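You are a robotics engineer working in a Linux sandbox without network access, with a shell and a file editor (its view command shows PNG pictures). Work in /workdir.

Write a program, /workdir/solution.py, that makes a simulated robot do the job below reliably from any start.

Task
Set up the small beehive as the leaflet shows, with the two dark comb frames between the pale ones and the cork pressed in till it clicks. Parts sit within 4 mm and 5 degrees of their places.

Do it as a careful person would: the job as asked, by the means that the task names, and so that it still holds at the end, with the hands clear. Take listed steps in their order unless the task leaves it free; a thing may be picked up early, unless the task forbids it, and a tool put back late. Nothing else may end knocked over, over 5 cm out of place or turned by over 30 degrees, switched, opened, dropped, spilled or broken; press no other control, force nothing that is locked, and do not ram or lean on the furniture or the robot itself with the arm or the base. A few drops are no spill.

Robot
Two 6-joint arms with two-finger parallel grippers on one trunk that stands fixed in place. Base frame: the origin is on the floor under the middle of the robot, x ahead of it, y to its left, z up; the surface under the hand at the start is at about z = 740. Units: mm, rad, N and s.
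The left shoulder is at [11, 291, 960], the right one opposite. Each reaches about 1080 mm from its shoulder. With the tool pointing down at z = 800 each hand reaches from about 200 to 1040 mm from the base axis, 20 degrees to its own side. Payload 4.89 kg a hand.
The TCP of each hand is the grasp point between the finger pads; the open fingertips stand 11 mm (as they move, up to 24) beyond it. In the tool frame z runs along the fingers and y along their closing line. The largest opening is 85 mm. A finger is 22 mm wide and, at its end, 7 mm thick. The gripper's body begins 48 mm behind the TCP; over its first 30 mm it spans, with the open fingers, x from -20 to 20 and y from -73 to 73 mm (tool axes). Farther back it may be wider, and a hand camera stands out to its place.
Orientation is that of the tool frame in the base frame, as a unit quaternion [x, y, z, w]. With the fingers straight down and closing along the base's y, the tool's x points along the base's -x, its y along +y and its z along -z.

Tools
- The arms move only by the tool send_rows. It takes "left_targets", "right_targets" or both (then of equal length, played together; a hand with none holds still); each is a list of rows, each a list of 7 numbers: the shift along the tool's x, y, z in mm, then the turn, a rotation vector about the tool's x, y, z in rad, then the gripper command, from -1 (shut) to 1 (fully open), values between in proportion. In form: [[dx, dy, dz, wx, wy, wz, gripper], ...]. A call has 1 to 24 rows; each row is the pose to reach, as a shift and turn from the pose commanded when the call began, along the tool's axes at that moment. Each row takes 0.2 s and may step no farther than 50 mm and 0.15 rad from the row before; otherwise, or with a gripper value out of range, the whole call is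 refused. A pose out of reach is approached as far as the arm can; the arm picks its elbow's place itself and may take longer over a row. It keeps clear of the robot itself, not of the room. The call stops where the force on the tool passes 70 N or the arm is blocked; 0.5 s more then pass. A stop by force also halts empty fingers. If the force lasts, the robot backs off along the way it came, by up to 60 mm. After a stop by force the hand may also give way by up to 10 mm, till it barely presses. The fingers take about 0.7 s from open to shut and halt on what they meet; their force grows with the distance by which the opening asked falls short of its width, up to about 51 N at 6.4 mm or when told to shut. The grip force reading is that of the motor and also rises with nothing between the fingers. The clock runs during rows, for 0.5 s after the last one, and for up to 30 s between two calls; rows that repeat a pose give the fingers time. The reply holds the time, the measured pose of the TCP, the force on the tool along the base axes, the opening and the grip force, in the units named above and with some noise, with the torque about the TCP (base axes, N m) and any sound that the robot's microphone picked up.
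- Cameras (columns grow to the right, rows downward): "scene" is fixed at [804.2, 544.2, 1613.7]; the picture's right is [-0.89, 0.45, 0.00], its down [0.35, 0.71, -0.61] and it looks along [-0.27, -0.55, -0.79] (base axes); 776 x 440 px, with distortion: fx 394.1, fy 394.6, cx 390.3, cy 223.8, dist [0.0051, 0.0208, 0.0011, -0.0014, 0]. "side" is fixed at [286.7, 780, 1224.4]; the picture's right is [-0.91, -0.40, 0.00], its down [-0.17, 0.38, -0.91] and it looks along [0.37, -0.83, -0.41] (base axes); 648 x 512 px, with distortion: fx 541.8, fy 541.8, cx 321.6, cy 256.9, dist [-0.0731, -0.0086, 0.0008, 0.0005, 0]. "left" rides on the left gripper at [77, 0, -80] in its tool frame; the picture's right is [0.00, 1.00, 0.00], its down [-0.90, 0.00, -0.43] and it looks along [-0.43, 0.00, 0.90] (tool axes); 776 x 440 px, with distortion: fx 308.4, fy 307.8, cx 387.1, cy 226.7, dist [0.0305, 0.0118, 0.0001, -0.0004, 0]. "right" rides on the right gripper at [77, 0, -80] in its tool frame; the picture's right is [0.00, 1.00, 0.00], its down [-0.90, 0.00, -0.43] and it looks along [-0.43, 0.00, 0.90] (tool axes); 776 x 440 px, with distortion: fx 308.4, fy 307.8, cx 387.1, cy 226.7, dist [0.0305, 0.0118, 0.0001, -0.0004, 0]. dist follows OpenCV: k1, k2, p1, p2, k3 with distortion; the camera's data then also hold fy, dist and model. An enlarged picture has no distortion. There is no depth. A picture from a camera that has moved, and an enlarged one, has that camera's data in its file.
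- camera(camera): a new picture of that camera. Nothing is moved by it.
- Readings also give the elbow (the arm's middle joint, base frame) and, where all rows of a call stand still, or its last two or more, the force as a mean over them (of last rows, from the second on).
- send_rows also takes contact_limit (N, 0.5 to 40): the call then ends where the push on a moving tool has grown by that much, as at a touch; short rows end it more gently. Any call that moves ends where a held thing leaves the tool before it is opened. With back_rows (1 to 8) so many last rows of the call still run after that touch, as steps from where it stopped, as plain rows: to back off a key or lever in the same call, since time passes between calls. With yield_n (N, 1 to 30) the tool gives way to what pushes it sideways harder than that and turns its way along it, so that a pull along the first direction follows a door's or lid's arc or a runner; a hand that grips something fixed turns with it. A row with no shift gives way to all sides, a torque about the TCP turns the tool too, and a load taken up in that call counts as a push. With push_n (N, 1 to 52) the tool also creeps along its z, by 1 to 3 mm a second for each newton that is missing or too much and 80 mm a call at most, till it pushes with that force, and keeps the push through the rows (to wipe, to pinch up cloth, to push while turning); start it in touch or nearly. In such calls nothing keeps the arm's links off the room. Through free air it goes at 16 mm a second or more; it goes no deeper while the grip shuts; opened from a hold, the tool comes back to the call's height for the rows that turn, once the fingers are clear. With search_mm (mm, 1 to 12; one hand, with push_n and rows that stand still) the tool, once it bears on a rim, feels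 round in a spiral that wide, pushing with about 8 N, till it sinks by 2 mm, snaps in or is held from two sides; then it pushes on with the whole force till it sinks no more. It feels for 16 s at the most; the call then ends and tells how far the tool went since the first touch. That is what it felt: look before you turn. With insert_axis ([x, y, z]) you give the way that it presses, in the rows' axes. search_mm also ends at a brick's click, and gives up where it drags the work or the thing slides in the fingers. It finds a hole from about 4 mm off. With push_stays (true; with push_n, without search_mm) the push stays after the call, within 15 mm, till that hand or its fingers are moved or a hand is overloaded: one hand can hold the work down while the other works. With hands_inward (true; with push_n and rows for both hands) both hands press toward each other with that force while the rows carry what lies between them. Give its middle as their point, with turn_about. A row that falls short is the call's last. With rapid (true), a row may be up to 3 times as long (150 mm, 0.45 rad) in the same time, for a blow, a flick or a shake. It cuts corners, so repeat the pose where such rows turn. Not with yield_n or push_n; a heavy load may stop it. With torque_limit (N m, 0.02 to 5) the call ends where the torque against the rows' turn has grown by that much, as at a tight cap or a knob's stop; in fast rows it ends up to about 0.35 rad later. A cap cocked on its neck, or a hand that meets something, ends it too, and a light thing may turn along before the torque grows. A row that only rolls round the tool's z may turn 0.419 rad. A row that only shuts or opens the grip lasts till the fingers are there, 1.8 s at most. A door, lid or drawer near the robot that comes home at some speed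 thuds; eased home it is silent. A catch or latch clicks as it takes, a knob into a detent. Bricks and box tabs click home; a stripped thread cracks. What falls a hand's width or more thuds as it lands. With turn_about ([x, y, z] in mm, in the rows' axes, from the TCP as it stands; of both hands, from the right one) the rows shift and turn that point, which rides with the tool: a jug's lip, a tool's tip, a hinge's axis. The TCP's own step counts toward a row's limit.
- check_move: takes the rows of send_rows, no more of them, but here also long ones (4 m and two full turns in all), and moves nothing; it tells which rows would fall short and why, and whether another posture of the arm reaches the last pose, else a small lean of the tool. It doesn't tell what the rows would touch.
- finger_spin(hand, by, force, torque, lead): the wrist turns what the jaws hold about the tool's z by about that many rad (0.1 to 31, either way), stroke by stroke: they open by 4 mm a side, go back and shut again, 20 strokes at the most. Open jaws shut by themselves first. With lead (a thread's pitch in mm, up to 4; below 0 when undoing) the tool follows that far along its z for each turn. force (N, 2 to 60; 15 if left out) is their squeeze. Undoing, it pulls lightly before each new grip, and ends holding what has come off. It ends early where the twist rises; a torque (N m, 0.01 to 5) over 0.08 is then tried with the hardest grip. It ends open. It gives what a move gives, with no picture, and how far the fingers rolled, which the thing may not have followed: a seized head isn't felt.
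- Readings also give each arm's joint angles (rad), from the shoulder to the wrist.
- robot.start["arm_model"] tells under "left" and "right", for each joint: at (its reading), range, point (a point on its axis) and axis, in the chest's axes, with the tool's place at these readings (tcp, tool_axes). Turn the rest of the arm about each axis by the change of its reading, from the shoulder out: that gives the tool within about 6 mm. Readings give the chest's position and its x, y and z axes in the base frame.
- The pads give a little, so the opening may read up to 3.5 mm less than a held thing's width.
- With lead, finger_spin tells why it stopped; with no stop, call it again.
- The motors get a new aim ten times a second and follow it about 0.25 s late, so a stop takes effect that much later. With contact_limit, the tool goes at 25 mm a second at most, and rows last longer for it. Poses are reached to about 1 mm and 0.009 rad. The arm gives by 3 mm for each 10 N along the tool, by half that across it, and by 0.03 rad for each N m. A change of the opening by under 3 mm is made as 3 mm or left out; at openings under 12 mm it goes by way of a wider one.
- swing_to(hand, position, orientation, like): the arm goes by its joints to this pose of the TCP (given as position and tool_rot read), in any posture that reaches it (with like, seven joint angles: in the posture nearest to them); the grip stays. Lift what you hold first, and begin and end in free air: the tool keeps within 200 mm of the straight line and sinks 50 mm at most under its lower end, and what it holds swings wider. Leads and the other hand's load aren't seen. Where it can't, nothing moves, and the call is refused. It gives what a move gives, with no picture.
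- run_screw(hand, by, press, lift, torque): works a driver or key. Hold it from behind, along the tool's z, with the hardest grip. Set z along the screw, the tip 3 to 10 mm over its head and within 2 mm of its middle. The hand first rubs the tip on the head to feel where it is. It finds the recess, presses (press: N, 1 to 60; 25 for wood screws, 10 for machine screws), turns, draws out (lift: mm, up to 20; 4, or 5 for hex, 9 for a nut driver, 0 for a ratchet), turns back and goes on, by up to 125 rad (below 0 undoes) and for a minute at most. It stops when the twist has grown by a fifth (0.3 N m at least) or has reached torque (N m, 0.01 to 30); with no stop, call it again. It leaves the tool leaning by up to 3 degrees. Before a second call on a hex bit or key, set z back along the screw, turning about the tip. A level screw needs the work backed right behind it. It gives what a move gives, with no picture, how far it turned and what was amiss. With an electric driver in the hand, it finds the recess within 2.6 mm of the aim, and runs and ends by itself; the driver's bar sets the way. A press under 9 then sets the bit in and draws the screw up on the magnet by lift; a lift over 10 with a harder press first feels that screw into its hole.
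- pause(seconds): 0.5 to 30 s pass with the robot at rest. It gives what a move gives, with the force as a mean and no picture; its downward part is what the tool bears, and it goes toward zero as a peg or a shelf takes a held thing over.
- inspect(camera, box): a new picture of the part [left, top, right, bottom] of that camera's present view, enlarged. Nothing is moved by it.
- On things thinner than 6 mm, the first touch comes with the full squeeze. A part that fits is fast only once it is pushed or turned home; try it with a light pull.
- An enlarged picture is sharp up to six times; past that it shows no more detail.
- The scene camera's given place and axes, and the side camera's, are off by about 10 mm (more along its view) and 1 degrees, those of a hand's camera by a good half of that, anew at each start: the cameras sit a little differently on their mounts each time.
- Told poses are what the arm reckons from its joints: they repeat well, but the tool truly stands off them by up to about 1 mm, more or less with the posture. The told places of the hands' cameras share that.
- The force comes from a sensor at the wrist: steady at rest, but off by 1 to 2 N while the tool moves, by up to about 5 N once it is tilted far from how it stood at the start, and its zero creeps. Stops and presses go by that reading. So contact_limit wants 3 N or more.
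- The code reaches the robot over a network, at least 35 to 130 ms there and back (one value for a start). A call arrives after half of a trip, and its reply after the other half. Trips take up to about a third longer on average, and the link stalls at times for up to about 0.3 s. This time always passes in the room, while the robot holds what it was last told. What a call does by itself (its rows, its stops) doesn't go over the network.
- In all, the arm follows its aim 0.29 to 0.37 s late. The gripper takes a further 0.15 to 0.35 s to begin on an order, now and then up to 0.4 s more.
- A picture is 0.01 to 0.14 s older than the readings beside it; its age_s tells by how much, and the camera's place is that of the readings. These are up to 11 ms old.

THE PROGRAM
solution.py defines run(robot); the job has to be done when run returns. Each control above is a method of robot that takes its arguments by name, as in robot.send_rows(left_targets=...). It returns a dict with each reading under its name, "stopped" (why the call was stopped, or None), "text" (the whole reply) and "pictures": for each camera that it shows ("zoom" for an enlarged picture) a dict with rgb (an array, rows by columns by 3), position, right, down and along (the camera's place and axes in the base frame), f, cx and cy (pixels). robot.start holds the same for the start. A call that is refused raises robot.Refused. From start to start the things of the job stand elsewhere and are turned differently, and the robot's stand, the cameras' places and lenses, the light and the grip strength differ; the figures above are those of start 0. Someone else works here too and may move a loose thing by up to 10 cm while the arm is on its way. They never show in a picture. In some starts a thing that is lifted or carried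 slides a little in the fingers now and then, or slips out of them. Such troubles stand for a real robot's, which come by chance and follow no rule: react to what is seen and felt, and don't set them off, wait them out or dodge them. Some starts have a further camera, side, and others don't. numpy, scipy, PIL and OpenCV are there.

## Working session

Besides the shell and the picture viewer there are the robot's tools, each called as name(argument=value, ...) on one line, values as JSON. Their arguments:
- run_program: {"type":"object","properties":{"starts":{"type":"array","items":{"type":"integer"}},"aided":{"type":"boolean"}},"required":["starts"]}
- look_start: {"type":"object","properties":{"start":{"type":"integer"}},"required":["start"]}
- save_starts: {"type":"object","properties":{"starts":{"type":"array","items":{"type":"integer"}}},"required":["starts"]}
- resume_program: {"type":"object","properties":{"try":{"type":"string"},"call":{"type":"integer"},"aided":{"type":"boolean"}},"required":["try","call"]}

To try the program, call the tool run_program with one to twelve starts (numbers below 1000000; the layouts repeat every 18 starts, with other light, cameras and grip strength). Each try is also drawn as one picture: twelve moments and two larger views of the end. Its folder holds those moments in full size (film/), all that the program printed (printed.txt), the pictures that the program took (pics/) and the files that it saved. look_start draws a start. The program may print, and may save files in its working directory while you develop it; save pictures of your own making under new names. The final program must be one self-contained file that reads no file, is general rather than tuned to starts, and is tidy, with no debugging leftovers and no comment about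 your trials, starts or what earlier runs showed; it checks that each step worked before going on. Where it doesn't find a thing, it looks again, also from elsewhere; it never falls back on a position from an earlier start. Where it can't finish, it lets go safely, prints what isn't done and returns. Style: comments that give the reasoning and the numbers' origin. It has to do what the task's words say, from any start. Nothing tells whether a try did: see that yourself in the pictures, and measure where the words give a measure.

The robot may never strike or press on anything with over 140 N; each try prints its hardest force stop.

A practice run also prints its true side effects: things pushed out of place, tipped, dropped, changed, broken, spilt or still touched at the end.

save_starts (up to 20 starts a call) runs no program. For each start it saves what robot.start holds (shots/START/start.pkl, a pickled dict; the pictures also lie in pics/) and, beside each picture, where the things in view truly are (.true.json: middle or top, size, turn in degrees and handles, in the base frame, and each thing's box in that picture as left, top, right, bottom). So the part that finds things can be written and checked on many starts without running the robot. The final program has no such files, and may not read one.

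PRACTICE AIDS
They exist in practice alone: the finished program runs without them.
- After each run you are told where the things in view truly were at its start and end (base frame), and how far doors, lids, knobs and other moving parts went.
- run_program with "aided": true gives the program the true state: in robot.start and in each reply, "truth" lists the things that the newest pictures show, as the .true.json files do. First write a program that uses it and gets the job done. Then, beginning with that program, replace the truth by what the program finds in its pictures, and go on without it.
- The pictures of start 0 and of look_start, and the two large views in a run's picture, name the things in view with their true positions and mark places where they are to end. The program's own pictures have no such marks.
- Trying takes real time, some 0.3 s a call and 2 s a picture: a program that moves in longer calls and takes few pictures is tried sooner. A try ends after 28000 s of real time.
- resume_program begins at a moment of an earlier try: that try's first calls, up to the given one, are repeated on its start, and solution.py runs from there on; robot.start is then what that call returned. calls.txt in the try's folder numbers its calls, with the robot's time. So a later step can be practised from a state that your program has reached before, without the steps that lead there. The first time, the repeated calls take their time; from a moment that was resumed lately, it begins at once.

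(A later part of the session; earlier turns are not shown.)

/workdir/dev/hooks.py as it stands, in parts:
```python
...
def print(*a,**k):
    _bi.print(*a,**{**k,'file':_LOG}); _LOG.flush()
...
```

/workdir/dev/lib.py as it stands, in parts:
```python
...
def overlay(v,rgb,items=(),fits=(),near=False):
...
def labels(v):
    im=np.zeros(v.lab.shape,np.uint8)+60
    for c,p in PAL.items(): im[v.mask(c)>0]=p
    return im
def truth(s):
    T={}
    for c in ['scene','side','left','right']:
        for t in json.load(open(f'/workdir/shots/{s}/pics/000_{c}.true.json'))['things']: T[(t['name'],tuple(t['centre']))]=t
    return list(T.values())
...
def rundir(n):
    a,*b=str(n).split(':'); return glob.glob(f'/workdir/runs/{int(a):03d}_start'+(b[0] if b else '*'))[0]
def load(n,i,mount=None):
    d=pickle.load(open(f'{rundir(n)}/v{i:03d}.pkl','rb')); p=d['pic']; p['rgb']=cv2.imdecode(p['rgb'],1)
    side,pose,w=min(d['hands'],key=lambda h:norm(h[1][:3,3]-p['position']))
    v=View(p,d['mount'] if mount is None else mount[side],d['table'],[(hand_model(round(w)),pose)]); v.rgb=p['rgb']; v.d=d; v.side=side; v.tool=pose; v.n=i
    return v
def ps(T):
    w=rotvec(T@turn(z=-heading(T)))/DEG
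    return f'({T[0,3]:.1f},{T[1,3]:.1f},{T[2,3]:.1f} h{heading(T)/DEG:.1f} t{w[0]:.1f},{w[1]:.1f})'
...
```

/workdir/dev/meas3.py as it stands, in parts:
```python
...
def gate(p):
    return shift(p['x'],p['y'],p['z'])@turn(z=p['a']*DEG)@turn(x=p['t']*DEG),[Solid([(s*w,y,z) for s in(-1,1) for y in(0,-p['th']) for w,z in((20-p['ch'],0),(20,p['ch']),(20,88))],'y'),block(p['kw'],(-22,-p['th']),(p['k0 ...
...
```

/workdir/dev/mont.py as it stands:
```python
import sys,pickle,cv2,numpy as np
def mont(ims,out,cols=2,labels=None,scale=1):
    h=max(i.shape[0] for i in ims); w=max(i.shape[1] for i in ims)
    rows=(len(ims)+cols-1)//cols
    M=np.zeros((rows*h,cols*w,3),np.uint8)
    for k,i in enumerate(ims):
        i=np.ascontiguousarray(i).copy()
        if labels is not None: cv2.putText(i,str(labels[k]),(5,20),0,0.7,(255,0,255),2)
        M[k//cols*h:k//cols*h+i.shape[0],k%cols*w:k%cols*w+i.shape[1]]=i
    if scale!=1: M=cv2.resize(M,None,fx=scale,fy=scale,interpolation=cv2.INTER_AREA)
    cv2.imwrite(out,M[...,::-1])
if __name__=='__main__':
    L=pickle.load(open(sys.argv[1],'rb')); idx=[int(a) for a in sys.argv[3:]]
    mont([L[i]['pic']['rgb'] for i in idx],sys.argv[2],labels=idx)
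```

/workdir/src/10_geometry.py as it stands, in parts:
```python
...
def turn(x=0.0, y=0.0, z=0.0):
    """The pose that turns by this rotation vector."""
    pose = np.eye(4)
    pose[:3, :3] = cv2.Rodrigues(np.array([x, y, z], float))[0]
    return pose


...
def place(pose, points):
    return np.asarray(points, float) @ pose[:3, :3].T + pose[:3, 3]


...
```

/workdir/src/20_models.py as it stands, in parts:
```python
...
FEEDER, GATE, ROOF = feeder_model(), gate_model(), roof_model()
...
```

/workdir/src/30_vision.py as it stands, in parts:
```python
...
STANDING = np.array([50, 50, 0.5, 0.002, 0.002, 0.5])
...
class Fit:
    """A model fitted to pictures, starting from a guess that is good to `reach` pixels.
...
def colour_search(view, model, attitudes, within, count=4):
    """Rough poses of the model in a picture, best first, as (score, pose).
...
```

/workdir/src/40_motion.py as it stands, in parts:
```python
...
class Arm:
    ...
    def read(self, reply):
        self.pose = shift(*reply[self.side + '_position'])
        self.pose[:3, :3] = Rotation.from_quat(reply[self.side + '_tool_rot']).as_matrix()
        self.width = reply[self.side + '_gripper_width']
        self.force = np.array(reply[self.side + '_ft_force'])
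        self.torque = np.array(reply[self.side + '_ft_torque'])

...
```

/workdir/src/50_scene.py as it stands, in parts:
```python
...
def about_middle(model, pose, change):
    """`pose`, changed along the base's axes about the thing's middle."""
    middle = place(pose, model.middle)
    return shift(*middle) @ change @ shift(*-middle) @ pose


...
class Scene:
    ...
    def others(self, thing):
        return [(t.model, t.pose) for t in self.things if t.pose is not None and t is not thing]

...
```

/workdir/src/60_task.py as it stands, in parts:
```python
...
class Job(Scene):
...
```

```bash
cd /workdir && cat src/40_motion.py src/50_scene.py
```

```text
# ---------------------------------------------------------------------------
# The arms.
# ---------------------------------------------------------------------------

DOWN = turn(y=np.pi)
MIRROR = np.diag([1.0, -1.0, 1.0, 1.0])
# From robot.start['arm_model'], for the left arm; the right one is its mirror image.
SHOULDER = np.array([60.0, 420.0, 0.0])
UPPER_ARM, FOREARM, WRIST_ASIDE, WRIST_LINK, WRIST_TO_TCP = 425.0, 392.0, 134.0, 100.0, 242.0
ROLL_RANGE, ELBOW_RANGE, WRIST_RADIUS = 3.054, 2.862, 62.0
FULLY_OPEN = 85.0


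class Setback(Exception):
    """A step went otherwise than planned; it is begun again from a fresh look."""


def upright(x, y, z, yaw):
    """The pose of a tool that points down; at yaw 0 its camera looks away from the robot."""
    return shift(x, y, z) @ turn(z=yaw) @ DOWN


def lean_and_yaw(pose):
    """A tool's orientation as a yaw about the vertical, followed by a lean (rotation vector)."""
    axis = np.cross(-UP, pose[:3, 2])
    lean = axis / (norm(axis) + 1e-12) * np.arctan2(norm(axis), -pose[2, 2])
    return lean, heading(turn(*-lean) @ pose @ DOWN)


def nearest_angle(angle, to):
    return to + (angle - to + np.pi) % (2 * np.pi) - np.pi


class Posture:
    """The elbow-up posture that reaches a pose.

    `spare` is the least angle left to a joint's end or a singularity (below 0: out of reach),
    `yaw` the tool's yaw as the wrist has to wind to it, `wrist` the centres of its housings.
    """

    def __init__(self, arm, pose):
        flip = MIRROR if arm.sign < 0 else np.eye(4)
        tool = flip @ inv(arm.chest) @ pose @ flip
        x, z = tool[:3, 0], tool[:3, 2]
        centre = tool[:3, 3] - WRIST_TO_TCP * z - SHOULDER
        pan = np.arctan2(centre[1], centre[0]) + np.arcsin(min(1, WRIST_ASIDE / norm(centre[:2])))
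        normal = np.array([-np.sin(pan), np.cos(pan), 0])
        link = np.cross(z, normal)
        off_singular = np.arcsin(min(1, norm(link)))
        link /= norm(link)
        joints = np.array([centre, centre - WRIST_LINK * link,
                           centre - WRIST_LINK * link + WRIST_ASIDE * normal])
        bend = (norm(joints[2]) ** 2 - UPPER_ARM ** 2 - FOREARM ** 2) / (2 * UPPER_ARM * FOREARM)
        elbow = np.arccos(bend) if abs(bend) < 1 else 1 - abs(bend)
        self.roll = np.arctan2(np.cross(link, x) @ z, -link @ x)
        self.spare = min(elbow - 0.1, ELBOW_RANGE - 0.3 - elbow, off_singular - 0.2,
                         ROLL_RANGE - abs(self.roll))
        self.yaw = nearest_angle(lean_and_yaw(pose)[1], arm.sign * (self.roll + pan))
        self.wrist = place(arm.chest @ flip, joints + SHOULDER)


class Line:
    """A straight move of the TCP. A wound one turns the way round that the wrist can follow."""

    def __init__(self, arm, start, end, wound=False):
        (lean0, yaw0), (lean1, yaw1) = lean_and_yaw(start), lean_and_yaw(end)
        if wound:
            yaw0, yaw1 = Posture(arm, start).yaw, Posture(arm, end).yaw
        else:
            yaw1 = nearest_angle(yaw1, yaw0)
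        self.start = np.r_[start[:3, 3], lean0, yaw0]
        self.change = np.r_[end[:3, 3], lean1, yaw1] - self.start
        # A row may go 50 mm and 0.15 rad.
        angle = norm(self.change[3:6]) + abs(self.change[6])
        self.rows = max(norm(self.change[:3]) / 46, angle / 0.135)

    def at(self, share):
        v = self.start + share * self.change
        return shift(*v[:3]) @ turn(*v[3:6]) @ turn(z=v[6]) @ DOWN


class Arm:
    """One arm with its gripper and camera, and its latest readings."""

    def __init__(self, robot, side):
        self.robot, self.side, self.sign = robot, side, 1 if side == 'left' else -1
        self.chest = shift(*robot.start['chest position'])
        self.chest[:3, :3] = np.array(robot.start['chest axes']).T
        self.read(robot.start)
        self.aim, self.opening = self.pose, FULLY_OPEN
        self.mount, self.table = np.eye(4), None
        self.held, self.grasp = None, None

    def read(self, reply):
        self.pose = shift(*reply[self.side + '_position'])
        self.pose[:3, :3] = Rotation.from_quat(reply[self.side + '_tool_rot']).as_matrix()
        self.width = reply[self.side + '_gripper_width']
        self.force = np.array(reply[self.side + '_ft_force'])
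        self.torque = np.array(reply[self.side + '_ft_torque'])

    def send(self, poses, **options):
        """One call. Its rows count from the commanded pose, which isn't told. The joints
        move in steps of 0.1 degrees, so a measured pose lies up to 0.7 mm off the commanded
        one, and `aim` follows the measurements only by a third each time."""
        back, grip = inv(self.aim), 2 * self.opening / FULLY_OPEN - 1
        rows = [[float(v) for v in (*(back @ p)[:3, 3], *rotvec(back @ p), grip)] for p in poses]
        reply = self.robot.send_rows(**{self.side + '_targets': rows}, **options)
        self.read(reply)
        off = inv(poses[-1]) @ self.pose
        if reply['stopped'] or 'push_n' in options or norm(off[:3, 3]) > 3:
            self.aim = self.pose
        else:
            self.aim = poses[-1] @ motion(np.r_[off[:3, 3], rotvec(off)] / 3)
        if self.held:
            self.held.pose = self.pose @ self.grasp
        return reply

    def move(self, end, wound=False):
        """A straight move through free air, eased in and out so that a held part isn't jerked."""
        line = Line(self, self.aim, end, wound)
        calls = int(line.rows // 20) + 1
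        for call in range(calls):
            steps = np.r_[0.4, np.ones(max(0, int(np.ceil(line.rows / calls - 1.1)))), 0.5, 0.2, 0]
            reply = self.send([line.at((call + s) / calls) for s in steps.cumsum() / steps.sum()])
            if reply['stopped']:
                raise Setback(f'the {self.side} arm was stopped: {reply["stopped"]}')
        if gap(self.pose, end)[0] > 8:
            raise Setback(f'the {self.side} arm fell short')

    def feel(self, end, careful=np.inf, limit=5):
        """Move on until something is touched; tells whether that happened.

        A stop takes effect 0.3 s late, so the first and last `careful` mm go in rows of 1.5 mm,
        which keeps the overshoot to about 7 N.
        """
        line = Line(self, self.aim, end)
        length, marks = max(norm(line.change[:3]), 0.1), [0]
        while marks[-1] < length:
            free = marks[-1] >= careful and length - marks[-1] > careful + 4
            marks.append(min(length, marks[-1] + (5 if free else 1.5)))
        for first in range(1, len(marks), 24):
            poses = [line.at(mark / length) for mark in marks[first:first + 24]]
            if self.send(poses, contact_limit=limit)['stopped']:
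                return True
        return False

    def grip(self, opening):
        """Set the fingers and wait for them; they take up to 0.75 s to begin."""
        self.opening = float(np.clip(opening, 0, FULLY_OPEN))
        self.send([self.aim] * 4)

    def look(self):
        """A fresh picture; `inspect` gives it without distortion."""
        rows, columns = self.robot.start['pictures'][self.side]['rgb'].shape[:2]
        reply = self.robot.inspect(camera=self.side, box=[0, 0, columns, rows])
        picture = reply['pictures']['zoom']
        if self.table is None:
            self.table = table_colour(picture['rgb'])
        return View(picture, self.mount, self.table, [(hand_model(round(self.width)), self.pose)])
# ---------------------------------------------------------------------------
# The scene: where things are, and how an arm gets about among them.
# ---------------------------------------------------------------------------

class Thing:
    """Something on the table. `rests` are the poses about the origin that it may be found in."""

    def __init__(self, name, model, rests=(), freedom=STANDING):
        self.name, self.model, self.rests, self.freedom = name, model, rests, freedom
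        self.surface = surface_points(model.solids)
        self.pose = None

    @property
    def middle(self):
        return place(self.pose, self.model.middle)


def about_middle(model, pose, change):
    """`pose`, changed along the base's axes about the thing's middle."""
    middle = place(pose, model.middle)
    return shift(*middle) @ change @ shift(*-middle) @ pose


def levelled(pose):
    """The pose of a thing that stands on the table, without the small tilt of a fit."""
    return shift(*pose[:2, 3], TABLE_Z) @ turn(z=heading(pose))


# Places to look from, as (x, y, yaw in degrees) for the left hand; the right one mirrors them.
# From 410 mm up, a strip of 400 x 1000 mm is in view before the fingers, so the first two
# span an arm's half of the table. The first is also where an arm waits for the other.
LOOKOUTS = ((600, 470, -90), (600, 150, -90), (470, 300, 0), (700, 350, 0), (620, 250, 90),
            (720, 100, 160))
LOOKOUT_Z = 1150.0
# A right fit finds over 80 % of the outline in sight, a wrong one seldom 70 %.
GOOD_FIT = 0.75


class Scene:
    def __init__(self, robot):
        self.arms = [Arm(robot, 'left'), Arm(robot, 'right')]
        self.box = Thing('hive box', BOX, spins())
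        self.leaflet = Thing('leaflet', LEAFLET, [shift(z=TABLE_Z) @ turn(z=a * DEG)
                                                  for a in range(-130, -49, 8)])
        self.stand = Thing('stand', STAND, spins(through=180))
        self.rack = Thing('rack', RACK)
        self.things = [self.box, self.leaflet, self.stand, self.rack]

    def others(self, thing):
        return [(t.model, t.pose) for t in self.things if t.pose is not None and t is not thing]

    def partner(self, arm):
        return self.arms[self.arms.index(arm) - 1]

    # Finding things

    def search(self, thing, view, guesses=None, freedom=None):
        """The best sound fit of the thing in a picture, away from all that is known already."""
        others, table = self.others(thing), table_top(view)

        def allowed(points):
            free = table.distance(points) < 10
            if thing is self.leaflet:
                return free & (points[:, 0] > self.box.pose[0, 3])
            for model, pose in others:
                local = place(inv(pose), points)
                if model is not RACK and model is not LEAFLET:
                    free &= ((local < model.low - 5) | (local > model.high + 5))[:, :2].any(1)
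            return free

        if guesses is None:
            guesses = [pose for _, pose in colour_search(view, thing.model, thing.rests, allowed)]
        if thing.model in (BOX, GATE):
            # Their outlines look much alike from either end.
            guesses += [about_middle(thing.model, g, turn(z=np.pi)) for g in guesses]
        freedom = thing.freedom if freedom is None else freedom
        fits = [Fit([view], thing.model, guess, freedom, others=others) for guess in guesses]
        fits = [fit for fit in fits if fit.quality > GOOD_FIT and fit.cover > 0.45
                and allowed(place(fit.pose, thing.model.middle)[None])[0]]
        return max(fits, key=lambda fit: fit.quality * fit.cover, default=None)

    def locate(self, thing, views, guesses=None):
        """Take the first find in one of the pictures that the others bear out."""
        for view in views:
            find = self.search(thing, view, guesses)
            if find:
                # From farther than 620 mm, edges are too often lost in the blur.
                middle = place(find.pose, thing.model.middle)
                near = [v for v in views if v is view or norm(v.eye - middle) < 620]
                fit = Fit(near, thing.model, find.pose, thing.freedom, None, self.others(thing), 6)
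                if fit.quality > GOOD_FIT - 0.15:
                    thing.pose = fit.pose
                    return True
        return False

    def lookout(self, arm, number):
        x, y, yaw = LOOKOUTS[number]
        return upright(x, arm.sign * y, LOOKOUT_Z, arm.sign * yaw * DEG)

    def look_around(self, arms):
        """Pictures from one lookout after the other, for as long as the caller wants more."""
        for number in range(len(LOOKOUTS)):
            for arm in arms:
                self.go(arm, self.lookout(arm, number))
                yield arm.look()

    def calibrate(self, arm, far_view):
        """Find how the arm's camera truly sits, from pictures of the box.

        The wrist rolls through half a turn between three close pictures, so a wrong mount would
        show the box in three places. Two of them face the long walls, which tells the entrance
        side. The far picture adds the camera's turn about the tool's axis.
        """
        box = levelled(self.box.pose)
        poses = [box @ upright(0, 0, RIM_Z + 190, a * np.pi / 2) @ shift(x=50) for a in range(4)]
        middle = min((0, 2), key=lambda a: abs(Posture(arm, poses[a]).roll))
        views = []
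        for pose in sorted([poses[middle - 1], poses[middle], poses[middle + 1]],
                           key=lambda pose: Posture(arm, pose).roll):
            # Half a turn may end just past the wrist's stop.
            excess = max(0, abs(Posture(arm, pose).roll) - ROLL_RANGE + 0.25)
            self.go(arm, pose @ turn(z=arm.sign * np.sign(Posture(arm, pose).roll) * excess))
            views.append(arm.look())

        def white_found(fits):
            return sum(e.colours.tolist().count('white') for fit in fits for e in fit.edges)

        fits = max(([Fit([view], BOX, box @ turn(z=twist), FREE, reach=24) for view in views]
                    for twist in (0, np.pi)), key=white_found)
        if min(fit.quality for fit in fits) < 0.6:
            raise Setback('the box was not where it had been seen')
        box = levelled(fits[1].pose)
        far = Fit([far_view], BOX, box, FREE, reach=16)
        edges = [fit.edges[0] for fit in fits + [far] if fit.quality > 0.6]

        def misfit(x):
            return np.concatenate([e.misfit(box @ motion(x[6:]), e.view.told @ motion(x[:6]))
                                   for e in edges])

        # The mount is told to about 6 mm and 0.6 degrees.
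        x, sigma = np.zeros(12), np.r_[6, 6, 6, 0.012, 0.012, 0.012, 50, 50, 0.3, 0.002, 0.002, 0.5]
        for scale in (8, 2, 0.6):
            x = solve(misfit, x, sigma, scale)
        if np.percentile(abs(misfit(x)), 80) > 0.8:
            raise Setback('the pictures of the box disagree')
        arm.mount, self.box.pose = motion(x[:6]), box @ motion(x[6:])
        return views

    # Getting about

    def clearance(self, arm, pose, opening, ignore=()):
        """The least distance from the wrist, the hand and what it holds to the things, up to 40."""
        points = place(pose, hand_points(round(opening)))
        if arm.held:
            points = np.vstack([points, place(pose @ arm.grasp, arm.held.surface)])
        wrist, least = Posture(arm, pose).wrist, 40.0
        for thing in self.things:
            if thing.pose is None or thing is arm.held or thing in ignore:
                continue
            back, model = inv(thing.pose), thing.model
            local = place(back, points)
            local = local[((local > model.low - least) & (local < model.high + least)).all(1)]
            least = min(least, model.distance(local).min(initial=least),
                        model.distance(place(back, wrist)).min() - WRIST_RADIUS)
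        return least

    def route_clearance(self, arm, stops, enough):
        """The least clearance along a route; it ends early at one that isn't `enough`."""
        least = 40.0
        for start, end in zip([arm.pose] + stops, stops):
            line = Line(arm, start, end, wound=True)
            for share in np.linspace(0, 1, int(line.rows * 1.5) + 2)[1:]:
                pose = line.at(share)
                if Posture(arm, pose).spare < 0:
                    return -np.inf
                least = min(least, self.clearance(arm, pose, arm.opening))
                if least <= enough:
                    return least
        return least

    def go(self, arm, end, alone=True):
        """Move to a pose by the most direct route that keeps 30 mm from all things, or as much
        as its ends do. The other arm is parked first, unless the two work together."""
        if alone:
            self.park(self.partner(arm))
        wanted = min(32, *(self.clearance(arm, p, arm.opening) for p in (arm.pose, end))) - 2
        routes = [[end]]
        for inward, z in product((0, 80, 200), (950, 1020, 1100, 1180)):
            over = [shift(-inward * (p[0, 3] > 600), 0, max(0, z - p[2, 3])) @ p
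                    for p in (arm.pose, end)]
            routes.append(over + [end])
        best, clearest = None, 2
        for route in routes:
            clear = self.route_clearance(arm, route, clearest)
            if clear > clearest:
                best, clearest = route, clear
            if clear >= wanted:
                best = route
                break
        if best is None:
            raise Setback(f'no clear way for the {arm.side} arm')
        for stop in best:
            if gap(arm.pose, stop)[0] > 2 or gap(arm.pose, stop)[1] > DEG:
                arm.move(stop, wound=True)

    def park(self, arm):
        if gap(arm.pose, self.lookout(arm, 0))[0] > 10:
            self.go(arm, self.lookout(arm, 0), alone=False)
```

```bash
cd /workdir && cat src/60_task.py dev/hooks.py dev/lib.py dev/vm.py dev/ed.py dev/survey.py
```

```text
# ---------------------------------------------------------------------------
# The job.
# ---------------------------------------------------------------------------

# How freely a held part may sit, along the tool's axes: the pads fix its y and two of its
# turns, but it may slide along them and swing about the closing line.
IN_HAND = np.array([8, 0.7, 8, 0.006, 0.15, 0.01])
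# The part is first looked at from this far back, where the fingers don't hide it.
STAND_OFF = 110.0


def pinch(tip, width, yaw=0.0):
    """The TCP's pose, in a part's frame, whose fingertips end at `tip` when shut on `width`."""
    return upright(*tip, yaw) @ shift(z=-fingertips(width))


class Part(Thing):
    """A thing to be built in.

    It is gripped at one of `grips`, where it is `width` wide, and goes to one of `seats` (box
    frame). It is lined up at each of `checks`, heights above the seat that lie a few mm over
    an edge on which it could catch. It is let go at the height `let_go`.
    """

    def __init__(self, name, model, rests, width, grips, seat, checks, let_go=0.0, turns=2,
                 freedom=STANDING):
        super().__init__(name, model, rests, freedom)
        self.width, self.grips, self.checks, self.let_go = width, grips, checks, let_go
        self.seats = [seat @ turn(z=2 * np.pi * k / turns) for k in range(turns)]
        self.seat = None


def frame(name, model, notch_x):
    # Only 7 mm lie between the first notch's frame and the liner, too little for a finger:
    # that frame is let go when the fingertips are 1 mm over the liner, and sinks the last bit.
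    cramped = notch_x == NOTCH_X[0]
    tip_z, seat_z = 84 if cramped else 81, NOTCH_Z - 80
    return Part(name, model, spins(shift(z=RACK_HANG_Z), 180, 10), 22,
                [pinch((0, 0, tip_z), 22, yaw) for yaw in (-np.pi / 2, np.pi / 2)],
                shift(notch_x, 0, seat_z), (RIM_Z - seat_z + 8, RIM_Z - NOTCH_Z + 3),
                let_go=LEDGE_Z + 1 - seat_z - tip_z if cramped else 0)


def parts():
    """The parts in the leaflet's order."""
    either_way = (0, np.pi)
    return [
        frame('first pale frame', PALE_FRAME, NOTCH_X[0]),
        frame('second pale frame', PALE_FRAME, NOTCH_X[3]),
        frame('first dark frame', DARK_FRAME, NOTCH_X[1]),
        frame('second dark frame', DARK_FRAME, NOTCH_X[2]),
        Part('feeder', FEEDER, spins(through=180), 12,
             [pinch((0, 0, 83), 12, yaw) for yaw in either_way],
             shift(BAY_X, 0, FLOOR_Z), (RIM_Z - FLOOR_Z + 10, LEDGE_Z - FLOOR_Z + 3)),
        Part('gate', GATE, spins(shift(y=42, z=3.5) @ turn(x=74.5 * DEG)), 20, [],
             shift(GUIDES_X, WALL_Y - 0.5, FLOOR_Z), (GUIDES_TOP_Z - FLOOR_Z + 4,), turns=1),
        Part('crown board', BOARD, spins(through=180), 44,
             [pinch((0, 0, 10), 44, k * np.pi / 2) for k in range(4)],
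             shift(z=LEDGE_Z), (RIM_Z - LEDGE_Z + 4,)),
        Part('cork', CORK, spins(through=1), 34,
             [pinch((0, 0, 16), 34, k * np.pi / 4) for k in range(8)],
             shift(z=LEDGE_Z + 24 - 14), (40, 18), turns=8),
        Part('roof', ROOF, spins(through=180), 18,
             [pinch((0, 0, 74), 18, yaw) for yaw in either_way],
             shift(z=104), (25,)),
    ]


class Job(Scene):
    def __init__(self, robot):
        super().__init__(robot)
        self.parts = parts()
        self.things += self.parts
        self.pale, self.dark = self.parts[:2], self.parts[2:4]
        self.feeder, self.gate, self.board, self.cork, self.roof = self.parts[4:]

    # Taking stock

    def survey(self):
        views = []
        for arm in self.arms:
            own = []
            for view in self.look_around([arm]):
                own.append(view)
                # Before the calibration the table may seem 8 mm and half a degree off.
                fit = self.search(self.box, view, freedom=np.array([50, 50, 8, 0.01, 0.01, 0.5]))
                if fit and len(own) > 1:
                    self.box.pose = fit.pose
                    own += self.calibrate(arm, view)
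                    break
            for view in own:
                view.pose = view.told @ arm.mount
            views += own
        more = self.look_around(self.arms)
        while self.take_stock(views):
            views = [next(more)]

    def take_stock(self, views):
        """Find what is still missing in these pictures; returns what stays missing."""
        order = [self.roof, self.feeder, self.leaflet, *self.dark, *self.pale, self.board,
                 self.gate, self.stand, self.cork]
        for thing in order:
            if thing.pose is None:
                guesses = None
                if thing in self.pale:
                    # Wood on wood: they are looked for in line with the dark ones.
                    guesses = [dark.pose @ shift(x) for dark in self.dark if dark.pose is not None
                               for x in (-100, -50, 50, 100)]
                self.locate(thing, views[::-1] if thing in self.pale + self.dark else views, guesses)
        frames = [f.pose for f in self.pale + self.dark if f.pose is not None]
        if self.rack.pose is None and len(frames) == 4:
            middle = np.mean([pose[:3, 3] for pose in frames], axis=0)
            self.rack.pose = levelled(shift(*middle) @ turn(z=heading(frames[-1])))
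        return [thing for thing in order if thing.pose is None]

    def refit(self, thing, view, freedom=None, about=None):
        """Update a known pose from a picture, reaching farther only if it has to."""
        freedom = thing.freedom if freedom is None else freedom
        for reach in (6, 24):
            fit = Fit([view], thing.model, thing.pose, freedom, about, self.others(thing), reach)
            if fit.quality > GOOD_FIT and fit.support >= 20:
                thing.pose = fit.pose
                return True
        return False

    # Fetching

    def rate(self, arm, poses, tight, opening, ignore):
        """How well an arm suits these poses: 0.35 rad to its limits and 15 mm round the hand
        at the `tight` pose are plenty; beyond that, less winding and reaching is better."""
        postures = [Posture(arm, pose) for pose in poses]
        spare = min(p.spare for p in postures)
        if spare < 0.08:
            return -np.inf
        clear = self.clearance(arm, tight, opening, ignore)
        effort = sum(abs(p.roll) + p.wrist[0, 1] * -arm.sign / 300 for p in postures) / len(poses)
        return -np.inf if clear < 1 else min(spare / 0.35, 1) + min(clear / 15, 1) - 0.1 * effort

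    def plan(self, part):
        """The arm, grip and seat that suit both ends of the way best."""
        options = []
        for arm, grip in product(self.arms, part.grips):
            pick = part.pose @ grip
            taking = self.rate(arm, [pick, pick @ shift(z=-STAND_OFF)], pick, part.width + 18, [part])
            for seat in part.seats if taking > -np.inf else ():
                put = self.box.pose @ seat @ grip
                over = shift(z=part.checks[0] + 30) @ put
                options.append((taking + self.rate(arm, [put, over], over, part.width, [part]),
                                arm, grip, seat))
        score, *best = max(options, key=lambda option: option[0], default=[-np.inf])
        if score == -np.inf:
            raise Setback(f'no arm can take the {part.name} where it is')
        return best

    def approach(self, arm, part, grip, width):
        """Bring the open fingers round the part, with a look from afar and one from close by."""
        for back in (STAND_OFF, 35):
            expected = part.pose
            (self.go if back == STAND_OFF else Arm.move)(arm, expected @ grip @ shift(z=-back))
            if not self.refit(part, arm.look()):
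                raise Setback(f'the {part.name} is not where it was')
        arm.move(part.pose @ grip @ shift(z=-28))
        if arm.feel(part.pose @ grip, careful=0, limit=6):
            raise Setback(f'the fingers met something beside the {part.name}')

    def close_on(self, arm, part, width):
        arm.grip(0)
        # The pads give by up to 3.5 mm.
        if not -4.5 < arm.width - width < 1.5:
            raise Setback(f'the grip on the {part.name} is {arm.width:.0f} mm wide')
        arm.held, arm.grasp = part, inv(arm.pose) @ part.pose

    def fetch(self, part):
        arm, grip, part.seat = self.plan(part)
        arm.opening = part.width + 18
        self.approach(arm, part, grip, part.width)
        self.close_on(arm, part, part.width)
        # A frame has to come out of the rack, the rest only off the table.
        arm.move(shift(z=125 if part in self.pale + self.dark else 50) @ arm.pose)
        self.see_held(arm, arm.look())
        return arm

    def see_held(self, arm, view):
        """Measure how the part sits in the fingers."""
        part = arm.held
        freedom = IN_HAND.copy()
        if part is self.board:
            freedom[5] = 0.1  # its collar is round
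        if not self.refit(part, view, freedom, arm.pose):
            raise Setback(f'the {part.name} does not sit in the fingers as it did')
        arm.grasp = inv(arm.pose) @ part.pose

    # Building in

    def goal(self, arm, height, nudge=(0, 0)):
        """The tool's pose that holds its part this high over the seat."""
        return self.box.pose @ shift(*nudge, height) @ arm.held.seat @ inv(arm.grasp)

    def line_up(self, arm, height, nudge=(0, 0)):
        """Hold the part over its seat; part and box are measured in the same picture, so
        the errors of the camera's and the arm's place drop out."""
        for _ in range(3):
            arm.move(self.goal(arm, height, nudge))
            view = arm.look()
            self.see_held(arm, view)
            self.refit(self.box, view)
            off, askew = gap(arm.held.pose, self.goal(arm, height, nudge) @ arm.grasp)
            if off < 2 and askew < 1 * DEG:
                return

    def height(self, part):
        return (inv(self.box.pose @ part.seat) @ part.pose)[2, 3]

    def put_in(self, arm):
        part = arm.held
        self.go(arm, self.goal(arm, part.checks[0] + 30))
        view = arm.look()
        self.see_held(arm, view)
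        self.refit(self.box, view)
        for check, below in zip(part.checks, (*part.checks[1:], part.let_go)):
            self.line_up(arm, check)
            touched = arm.feel(self.goal(arm, below), careful=10)
            if part is self.cork and not below:
                print(self.height(part))
                print(arm.send([arm.aim] * 3, push_n=30, search_mm=3)['text'], self.height(part))
                self.see_held(arm, arm.look())
                break
            if part is self.roof:
                print(self.height(part))
                arm.feel(self.goal(arm, -25))
                print(self.height(part))
                break
            if touched and self.height(part) > below + 2:
                raise Setback(f'the {part.name} caught {self.height(part):.0f} mm above its seat')
        arm.held = None
        arm.grip(part.width + 5)
        arm.move(shift(z=STAND_OFF) @ arm.pose)
        view = arm.look()
        self.refit(self.box, view)
        part.pose = self.box.pose @ part.seat
        self.refit(part, view, np.array([4, 4, 8, 0.03, 0.03, 0.03]))
        print(part.name, gap(part.pose, self.box.pose @ part.seat))


def run(robot):
    job = Job(robot)
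    job.survey()
    for part in job.parts:
        if part is not job.gate:
            job.put_in(job.fetch(part))

# ===== DEV HOOKS =====
import time as _t, pickle as _p, os as _os, base64 as _b64, zlib as _z
np.set_printoptions(precision=2,suppress=True,linewidth=200)
class DEV: n=0; truth={}; views=[]; t=0; calls=0; job=None; quiet=False; t0=_t.time()
import builtins as _bi, sys as _sys
_LOG=open('log.txt','w') if _os.path.basename(_os.getcwd())!='workdir' else _sys.stdout
def print(*a,**k):
    _bi.print(*a,**{**k,'file':_LOG}); _LOG.flush()
def _ps(T):
    w=rotvec(T@turn(z=-heading(T)))/DEG
    return f'({T[0,3]:.1f},{T[1,3]:.1f},{T[2,3]:.1f} h{heading(T)/DEG:.1f} t{w[0]:.1f},{w[1]:.1f})'
def _flush():
    for v in DEV.views:
        im=v.rgb.copy()
        for f,m in v.fits[-3:] if len(v.fits)<8 else [a for a in v.fits if a[0].quality>GOOD_FIT and a[0].cover>.45]:
            idx,_=m.visible(place(inv(f.pose),v.eye))
            for u in v.project(place(f.pose,m.points[idx])):
                if abs(u).max()<5000: cv2.circle(im,(int(round(u[0])),int(round(u[1]))),0,(255,0,255),-1)
            for e in f.edges:
                if e.view is v:
                    for u,r in zip(e.pixels,e.misfit(f.pose)): cv2.circle(im,(int(round(u[0])),int(round(u[1]))),1,(0,255,0) if abs(r)<1.2 else (255,0,0),-1)
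        if len(v.fits)!=v.drawn: cv2.imwrite(f'v{v.n:03d}.jpg',im[...,::-1],[1,88]); v.drawn=len(v.fits)
    DEV.views=DEV.views[-12:]
_vi=View.__init__
def _vinit(self,picture,mount,table,near=()):
    _vi(self,picture,mount,table,near); self.rgb=picture['rgb']; self.n=DEV.n; DEV.n+=1; self.fits=[]; self.drawn=-1
    _flush(); DEV.views.append(self)
    J=DEV.job
    _p.dump(dict(pic={k:(cv2.imencode('.png',x)[1] if k=='rgb' else x) for k,x in picture.items()},mount=mount,table=table,
        hands=[(a.side,a.pose,a.width) for a in J.arms],poses={t.name:t.pose for t in J.things},truth=list(DEV.truth.get('now',[])),call=DEV.calls),open(f'v{self.n:03d}.pkl','wb'))
View.__init__=_vinit
_fi=Fit.__init__
def _finit(self,views,model,guess,*a,**k):
    _fi(self,views,model,guess,*a,**k)
    for v in views: v.fits.append((self,model))
    if not DEV.quiet:
        name=[n for n,m in globals().items() if m is model][0]; d=gap(guess,self.pose)
        print(f'     v{views[-1].n} {name} q{self.quality:.2f} n{self.support} c{self.cover:.2f} moved {d[0]:.1f}mm {d[1]/DEG:.1f}deg {_ps(self.pose)}')
Fit.__init__=_finit
def _wrap(cls,name,after=None,quiet=False,show=True):
    if not hasattr(cls,name): return
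    f=getattr(cls,name)
    def g(self,*a,**k):
        if show: print(f'[{DEV.calls} t{DEV.t:.0f}] {name}',*[getattr(x,'name',getattr(x,'side',_ps(x) if getattr(x,'shape',0)==(4,4) else f'v{x.n}' if isinstance(x,View) else np.round(x,1) if isinstance(x,(float,int,tuple)) and not(isinstance(x,tuple) and x and not np.isscalar(x[0])) else '')) for x in a])
        q=DEV.quiet; DEV.quiet=q or quiet
        try: r=f(self,*a,**k)
        finally: DEV.quiet=q
        if after: after(self,r,*a)
        return r
    setattr(cls,name,g)
def _found(self,r,thing,view,*a):
    if r: print(f'     search {thing.name} v{view.n} q{r.quality:.2f} n{r.support} c{r.cover:.2f} {_ps(r.pose)} mid {place(r.pose,thing.model.middle)}')
_wrap(Scene,'search',_found,True,False)
_wrap(Scene,'locate',lambda s,r,t,*a:print('  locate',t.name,r,r and t.middle),show=False)
_wrap(Scene,'calibrate',lambda s,r,arm,*a:print('   mount',arm.mount[:3,3],rotvec(arm.mount)/DEG,'box',_ps(s.box.pose)))
def _held(s,r,arm,*a):
    print('     grasp',arm.grasp[:3,3],'axis tilt',arm.grasp[:2,2]/DEG,'width',arm.width,end='')
    p=arm.held
    if p.seat is not None:
        e=inv(s.box.pose@p.seat)@p.pose; print('  vs seat',e[:3,3],rotvec(e)/DEG,end='')
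    print()
_wrap(Job,'see_held',_held,show=False)
for _n in 'fetch approach close_on put_in line_up hand_over press_cork recover find_again check_seated lower stand_up'.split(): _wrap(Job,_n)
_wrap(Scene,'go')
class _Spy:
    def __init__(s,r): s._r=r; s.start=r.start; s.Refused=r.Refused
    def __getattr__(s,name):
        f=getattr(s._r,name)
        def g(**k):
            DEV.calls+=1
            r=f(**k)
            if 'truth' in r: DEV.truth['now']=r['truth']
            if 'time' in r: DEV.t=r['time']
            side='left' if 'left_targets' in k else 'right'
            snd=[l for l in r['text'].split('\n') if 'sound' in l.lower() or 'hear' in l.lower()]
            if name=='send_rows' and (r['stopped'] or snd or len(k)>1):
                print(f'     #{DEV.calls}',side,{a:b for a,b in k.items() if 'targets' not in a},'rows',len(k[side+'_targets']),'asked',np.array(k[side+'_targets'][-1][:3]),'at',r[side+'_position'],'F',r[side+'_ft_force'],'T',r[side+'_ft_torque'],'w',r[side+'_gripper_width'],'STOP' if r['stopped'] else '',r['stopped'] or '',snd or '')
            return r
        return g
def _state(J):
    return dict(things={t.name:{k:v for k,v in vars(t).items() if k in('pose','seat','done')} for t in J.things},
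      arms=[dict(opening=a.opening,mount=a.mount,table=a.table,held=a.held and a.held.name,grasp=a.grasp) for a in J.arms])
def _save(J):
    _p.dump(_state(J),open(f'state{DEV.calls:03d}.pkl','wb'))
_ji=Job.__init__
def _jinit(self,robot):
    _ji(self,robot); DEV.job=self
Job.__init__=_jinit
def _load(J,S):
    for t in J.things: vars(t).update(S['things'][t.name])
    for a,d in zip(J.arms,S['arms']):
        vars(a).update(d); a.held=next((t for t in J.things if t.name==d['held']),None)
for _n in ('fetch','put_in','hand_over'):
    if hasattr(Job,_n):
        def _mk(f):
            def g(self,*a,**k): _save(self); return f(self,*a,**k)
            return g
        setattr(Job,_n,_mk(getattr(Job,_n)))
_run=run
def run(robot):
    try: (dev_run if 'dev_run' in globals() else _run)(_Spy(robot))
    except Exception:
        import traceback; traceback.print_exc(file=_LOG); _bi.print('CRASH',repr(_sys.exc_info()[1]))
    _flush(); _LOG.flush(); _bi.print('END calls',DEV.calls,'pics',DEV.n,'sim',DEV.t,'real',round(_t.time()-DEV.t0),'cpu',round(_t.process_time()))
import sys,pickle,json,time,glob
sys.path.insert(0,'/workdir/dev')
for f in sorted(glob.glob('/workdir/src/*.py')): exec(compile(open(f).read(),f,'exec'))
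from mont import mont
np.set_printoptions(precision=2,suppress=True,linewidth=200)
def overlay(v,rgb,items=(),fits=(),near=False):
    im=rgb.copy()
    for m,T in items:
        idx,_=m.visible(place(inv(T),v.eye))
        for u in v.project(place(T,m.points[idx])):
            if abs(u).max()<5000: cv2.circle(im,(int(round(u[0])),int(round(u[1]))),1,(255,0,255),-1)
    if near:
        for m,T in v.near:
            for s in m.solids:
                P=place(T,s.corners)
                if ((P-v.eye)@v.pose[:3,2]).min()>5: cv2.polylines(im,[cv2.convexHull(v.project(P).astype(np.int32))],True,(0,255,255),1)
    for f in fits:
        for e in f.edges:
            if e.view is v:
                for u,r in zip(e.pixels,e.misfit(f.pose)): cv2.circle(im,(int(round(u[0])),int(round(u[1]))),1,(0,255,0) if abs(r)<1.2 else (255,0,0),-1)
    return im
PAL={'blue':(0,0,255),'red':(255,0,0),'green':(0,255,0),'yellow':(255,255,0),'wood':(230,170,110),'brown':(120,50,0),'white':(255,255,255)}
def labels(v):
    im=np.zeros(v.lab.shape,np.uint8)+60
    for c,p in PAL.items(): im[v.mask(c)>0]=p
    return im
def truth(s):
    T={}
    for c in ['scene','side','left','right']:
        for t in json.load(open(f'/workdir/shots/{s}/pics/000_{c}.true.json'))['things']: T[(t['name'],tuple(t['centre']))]=t
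    return list(T.values())
def shot(s,h):
    st=pickle.load(open(f'/workdir/shots/{s}/start.pkl','rb'))
    p=dict(st['pictures'][h]); K=np.array([[p['f'],0,p['cx']],[0,p['fy'],p['cy']],[0,0,1]]); K2=K.copy(); K2[1,1]=p['f']
    p['rgb']=cv2.undistort(p['rgb'],K,np.array(p['dist']),None,K2)
    T=shift(*st[h+'_position']); T[:3,:3]=Rotation.from_quat(st[h+'_tool_rot']).as_matrix()
    return View(p,np.eye(4),table_colour(p['rgb']),[(hand_model(85),T)]),p['rgb']
def rundir(n):
    a,*b=str(n).split(':'); return glob.glob(f'/workdir/runs/{int(a):03d}_start'+(b[0] if b else '*'))[0]
def load(n,i,mount=None):
    d=pickle.load(open(f'{rundir(n)}/v{i:03d}.pkl','rb')); p=d['pic']; p['rgb']=cv2.imdecode(p['rgb'],1)
    side,pose,w=min(d['hands'],key=lambda h:norm(h[1][:3,3]-p['position']))
    v=View(p,d['mount'] if mount is None else mount[side],d['table'],[(hand_model(round(w)),pose)]); v.rgb=p['rgb']; v.d=d; v.side=side; v.tool=pose; v.n=i
    return v
def ps(T):
    w=rotvec(T@turn(z=-heading(T)))/DEG
    return f'({T[0,3]:.1f},{T[1,3]:.1f},{T[2,3]:.1f} h{heading(T)/DEG:.1f} t{w[0]:.1f},{w[1]:.1f})'
class FakeRobot:
    start=pickle.load(open('/workdir/shots/0/start.pkl','rb'))
import sys,cv2,glob
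sys.path.insert(0,'/workdir/dev')
from mont import mont
ims=[];lab=[]
for a in sys.argv[1:]:
    if ':' in a:
        r,s=a.split(':'); d=glob.glob(f'/workdir/runs/{int(r):03d}_start{s or "*"}')[0]; tag=s
    else: ims.append(cv2.imread(f'{d}/v{int(a):03d}.jpg')[...,::-1]); lab.append(f'{tag}:{a}')
mont(ims,'/workdir/pics/a.png',labels=lab)
def sub(p,a,b):
    p='/workdir/src/'+p if '/' not in p else p
    s=open(p).read(); assert s.count(a)==1,(p,s.count(a),a); open(p,'w').write(s.replace(a,b,1))
def between(p,a,b,new):
    p='/workdir/src/'+p if '/' not in p else p
    s=open(p).read(); assert s.count(a)==1,(p,s.count(a),a); i=s.index(a); j=s.index(b,i+1) if b else len(s); open(p,'w').write(s[:i]+new+s[j:])
def dev_run(robot):
    J=Job(robot)
    J.take_stock=lambda views,f=J.take_stock:(print('missing',[t.name for t in f(views)]),[])[1]
    J.survey(); _save(J)
```

View /workdir/start0/pics/000_scene.png

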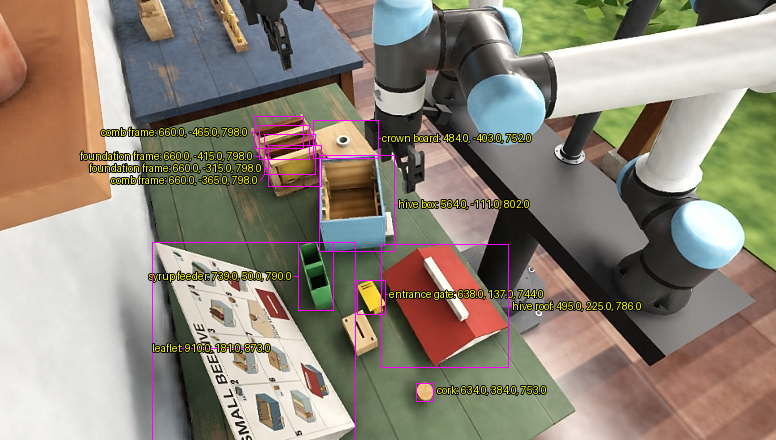

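```bash
cd /workdir && ls pics runs/007_start8 runs/008_start9 | head -120; nproc; free -g
```

```text
pics:
a.png
b.png
scenes0.png
scenes1.png
scenes2.png

runs/007_start8:
calls.txt
film
film.png
pics
printed.txt
solution.py
state023.pkl
state032.pkl
state046.pkl
state055.pkl
state069.pkl
state078.pkl
v000.jpg
v000.pkl
v001.jpg
v001.pkl
v002.jpg
v002.pkl
v003.jpg
v003.pkl
v004.jpg
v004.pkl
v005.jpg
v005.pkl
v006.jpg
v006.pkl
v007.jpg
v007.pkl
v008.jpg
v008.pkl
v009.jpg
v009.pkl
v010.jpg
v010.pkl
v011.jpg
v011.pkl
v012.jpg
v012.pkl
v013.jpg
v013.pkl
v014.jpg
v014.pkl
v015.jpg
v015.pkl
v016.jpg
v016.pkl
v017.jpg
v017.pkl
v018.jpg
v018.pkl
v019.jpg
v019.pkl
v020.jpg
v020.pkl
v021.jpg
v021.pkl
v022.jpg
v022.pkl
v023.jpg
v023.pkl
v024.jpg
v024.pkl
v025.jpg
v025.pkl
v026.jpg
v026.pkl
v027.jpg
v027.pkl
v028.jpg
v028.pkl
v029.jpg
v029.pkl
v030.jpg
v030.pkl

runs/008_start9:
calls.txt
film
film.png
pics
printed.txt
solution.py
state022.pkl
v000.jpg
v000.pkl
v001.jpg
v001.pkl
v002.jpg
v002.pkl
v003.jpg
v003.pkl
v004.jpg
v004.pkl
v005.jpg
v005.pkl
v006.jpg
v006.pkl
v007.jpg
v007.pkl
v008.jpg
v008.pkl
v009.jpg
v009.pkl
2
               total        used        free      shared  buff/cache   available
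Mem:               3           0           3           0           0           3
Swap:              0           0           0
```

```bash
cd /workdir && cat > dev/t1.py <<'E'
exec(open('/workdir/dev/lib.py').read())
S=pickle.load(open(glob.glob(rundir('8:9')+'/state*')[0],'rb'))
M={s:a['mount'] for s,a in zip(('left','right'),S['arms'])}
J=Job(FakeRobot)
for t in J.things: vars(t).update(S['things'][t.name])
for t in J.things: print(t.name, t.pose is not None and ps(t.pose))
print([(t['name'],t['centre']) for t in truth(9)])
ims=[]
for i in (0,1):
    v=load('8:9',i,M)
    c=colour_search(v,GATE,J.gate.rests,lambda p:np.ones(len(p),bool))
    for s,p in c:
        for g in (p,about_middle(GATE,p,turn(z=np.pi))):
            f=Fit([v],GATE,g,STANDING,others=J.others(J.gate))
            print(i,round(s,2),ps(p),place(p,GATE.middle),f.quality,f.cover,ps(f.pose))
    ims+=[overlay(v,v.rgb,[(GATE,p) for s,p in c[:1]],near=True),labels(v)]
mont(ims,'/workdir/pics/a.png')
E
python3 dev/t1.py
```

```text
hive box (480.4,-138.4,740.0 h-153.8 t-0.1,-0.0)
leaflet (707.1,208.3,742.3 h-83.5 t-0.3,-0.0)
stand (600.4,209.5,740.7 h-0.2 t-0.1,-0.0)
rack False
first pale frame False
second pale frame False
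first dark frame False
second dark frame False
feeder (599.8,99.4,740.6 h89.5 t0.1,0.0)
gate False
crown board (368.9,-434.2,740.4 h93.3 t-0.0,0.0)
cork (579.8,304.5,740.9 h-41.5 t-0.1,0.0)
roof (404.2,181.2,739.9 h93.4 t-0.0,-0.0)
[('hive box', [475.0, -125.0, 802.0]), ('foundation frame', [560.0, -315.0, 798.0]), ('comb frame', [560.0, -365.0, 798.0]), ('comb frame', [560.0, -465.0, 798.0]), ('foundation frame', [560.0, -415.0, 798.0]), ('syrup feeder', [600.0, 100.0, 790.0]), ('entrance gate', [472.0, 371.0, 744.0]), ('crown board', [369.0, -433.0, 752.0]), ('hive roof', [404.0, 182.0, 786.0]), ('cork', [580.0, 304.0, 753.0]), ('leaflet', [802.0, 221.0, 873.0])]
0 0.33 (472.4,305.5,743.5 h156.0 t-68.1,30.3) [490.83 346.92 744.66] 0.183206106870229 0.16783216783216784 (455.0,306.6,743.6 h147.0 t-62.5,40.6)
0 0.33 (472.4,305.5,743.5 h156.0 t-68.1,30.3) [490.83 346.92 744.66] 0.2857142857142857 0.23622047244094488 (498.0,369.3,743.5 h-36.1 t60.2,-43.9)
0 0.33 (439.7,392.5,743.5 h60.0 t37.3,64.5) [478.94 369.83 744.66] 0.35507246376811596 0.35507246376811596 (434.0,396.3,743.7 h56.4 t41.2,62.1)
0 0.33 (439.7,392.5,743.5 h60.0 t37.3,64.5) [478.94 369.83 744.66] 0.39568345323741005 0.39568345323741005 (506.9,332.6,743.8 h-140.6 t-57.6,-47.3)
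0 0.32 (520.6,318.7,743.5 h-144.0 t-60.3,-43.8) [493.9  355.41 744.66] 0.381294964028777 0.381294964028777 (513.7,327.3,743.8 h-138.9 t-56.2,-49.0)
0 0.32 (520.6,318.7,743.5 h-144.0 t-60.3,-43.8) [493.9  355.41 744.66] 0.35507246376811596 0.35507246376811596 (443.3,388.4,743.7 h56.4 t41.2,62.1)
0 0.31 (485.7,305.8,743.5 h168.0 t-72.9,15.5) [495.12 350.11 744.66] 0.24647887323943662 0.24647887323943662 (473.4,334.1,743.5 h146.0 t-61.8,41.6)
0 0.31 (485.7,305.8,743.5 h168.0 t-72.9,15.5) [495.12 350.11 744.66] 0.3047619047619048 0.25196850393700787 (498.5,369.1,743.5 h-37.4 t59.2,-45.2)
1 0.63 (592.4,-305.3,743.5 h0.0 t74.5,0.0) [ 592.41 -350.62  744.66] 0.4094488188976378 0.4094488188976378 (600.4,-308.4,743.5 h-3.3 t74.4,-4.2)
1 0.63 (592.4,-305.3,743.5 h0.0 t74.5,0.0) [ 592.41 -350.62  744.66] 0.5133333333333333 0.5133333333333333 (595.3,-422.0,743.9 h177.7 t-74.6,3.0)
1 0.55 (604.0,-306.3,743.5 h-12.0 t72.9,-15.5) [ 594.61 -350.62  744.66] 0.4094488188976378 0.4094488188976378 (600.5,-308.4,743.5 h-3.4 t74.4,-4.4)
1 0.55 (604.0,-306.3,743.5 h-12.0 t72.9,-15.5) [ 594.61 -350.62  744.66] 0.5517241379310345 0.5517241379310345 (596.0,-422.0,743.9 h178.3 t-74.6,2.2)
1 0.53 (522.4,-441.3,743.5 h180.0 t-74.5,0.0) [ 522.38 -395.97  744.66] 0.4266666666666667 0.4266666666666667 (506.3,-425.7,743.3 h160.7 t-70.3,24.5)
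1 0.53 (522.4,-441.3,743.5 h180.0 t-74.5,0.0) [ 522.38 -395.97  744.66] 0.28225806451612906 0.2755905511811024 (544.5,-339.9,743.5 h-28.5 t65.4,-35.6)
1 0.52 (551.3,-316.0,743.5 h-24.0 t68.1,-30.3) [ 532.84 -357.42  744.66] 0.4528301886792453 0.3779527559055118 (552.0,-319.9,743.5 h-25.8 t67.1,-32.5)
1 0.52 (551.3,-316.0,743.5 h-24.0 t68.1,-30.3) [ 532.84 -357.42  744.66] 0.4 0.4 (511.3,-423.1,743.5 h159.8 t-69.9,25.7)
```

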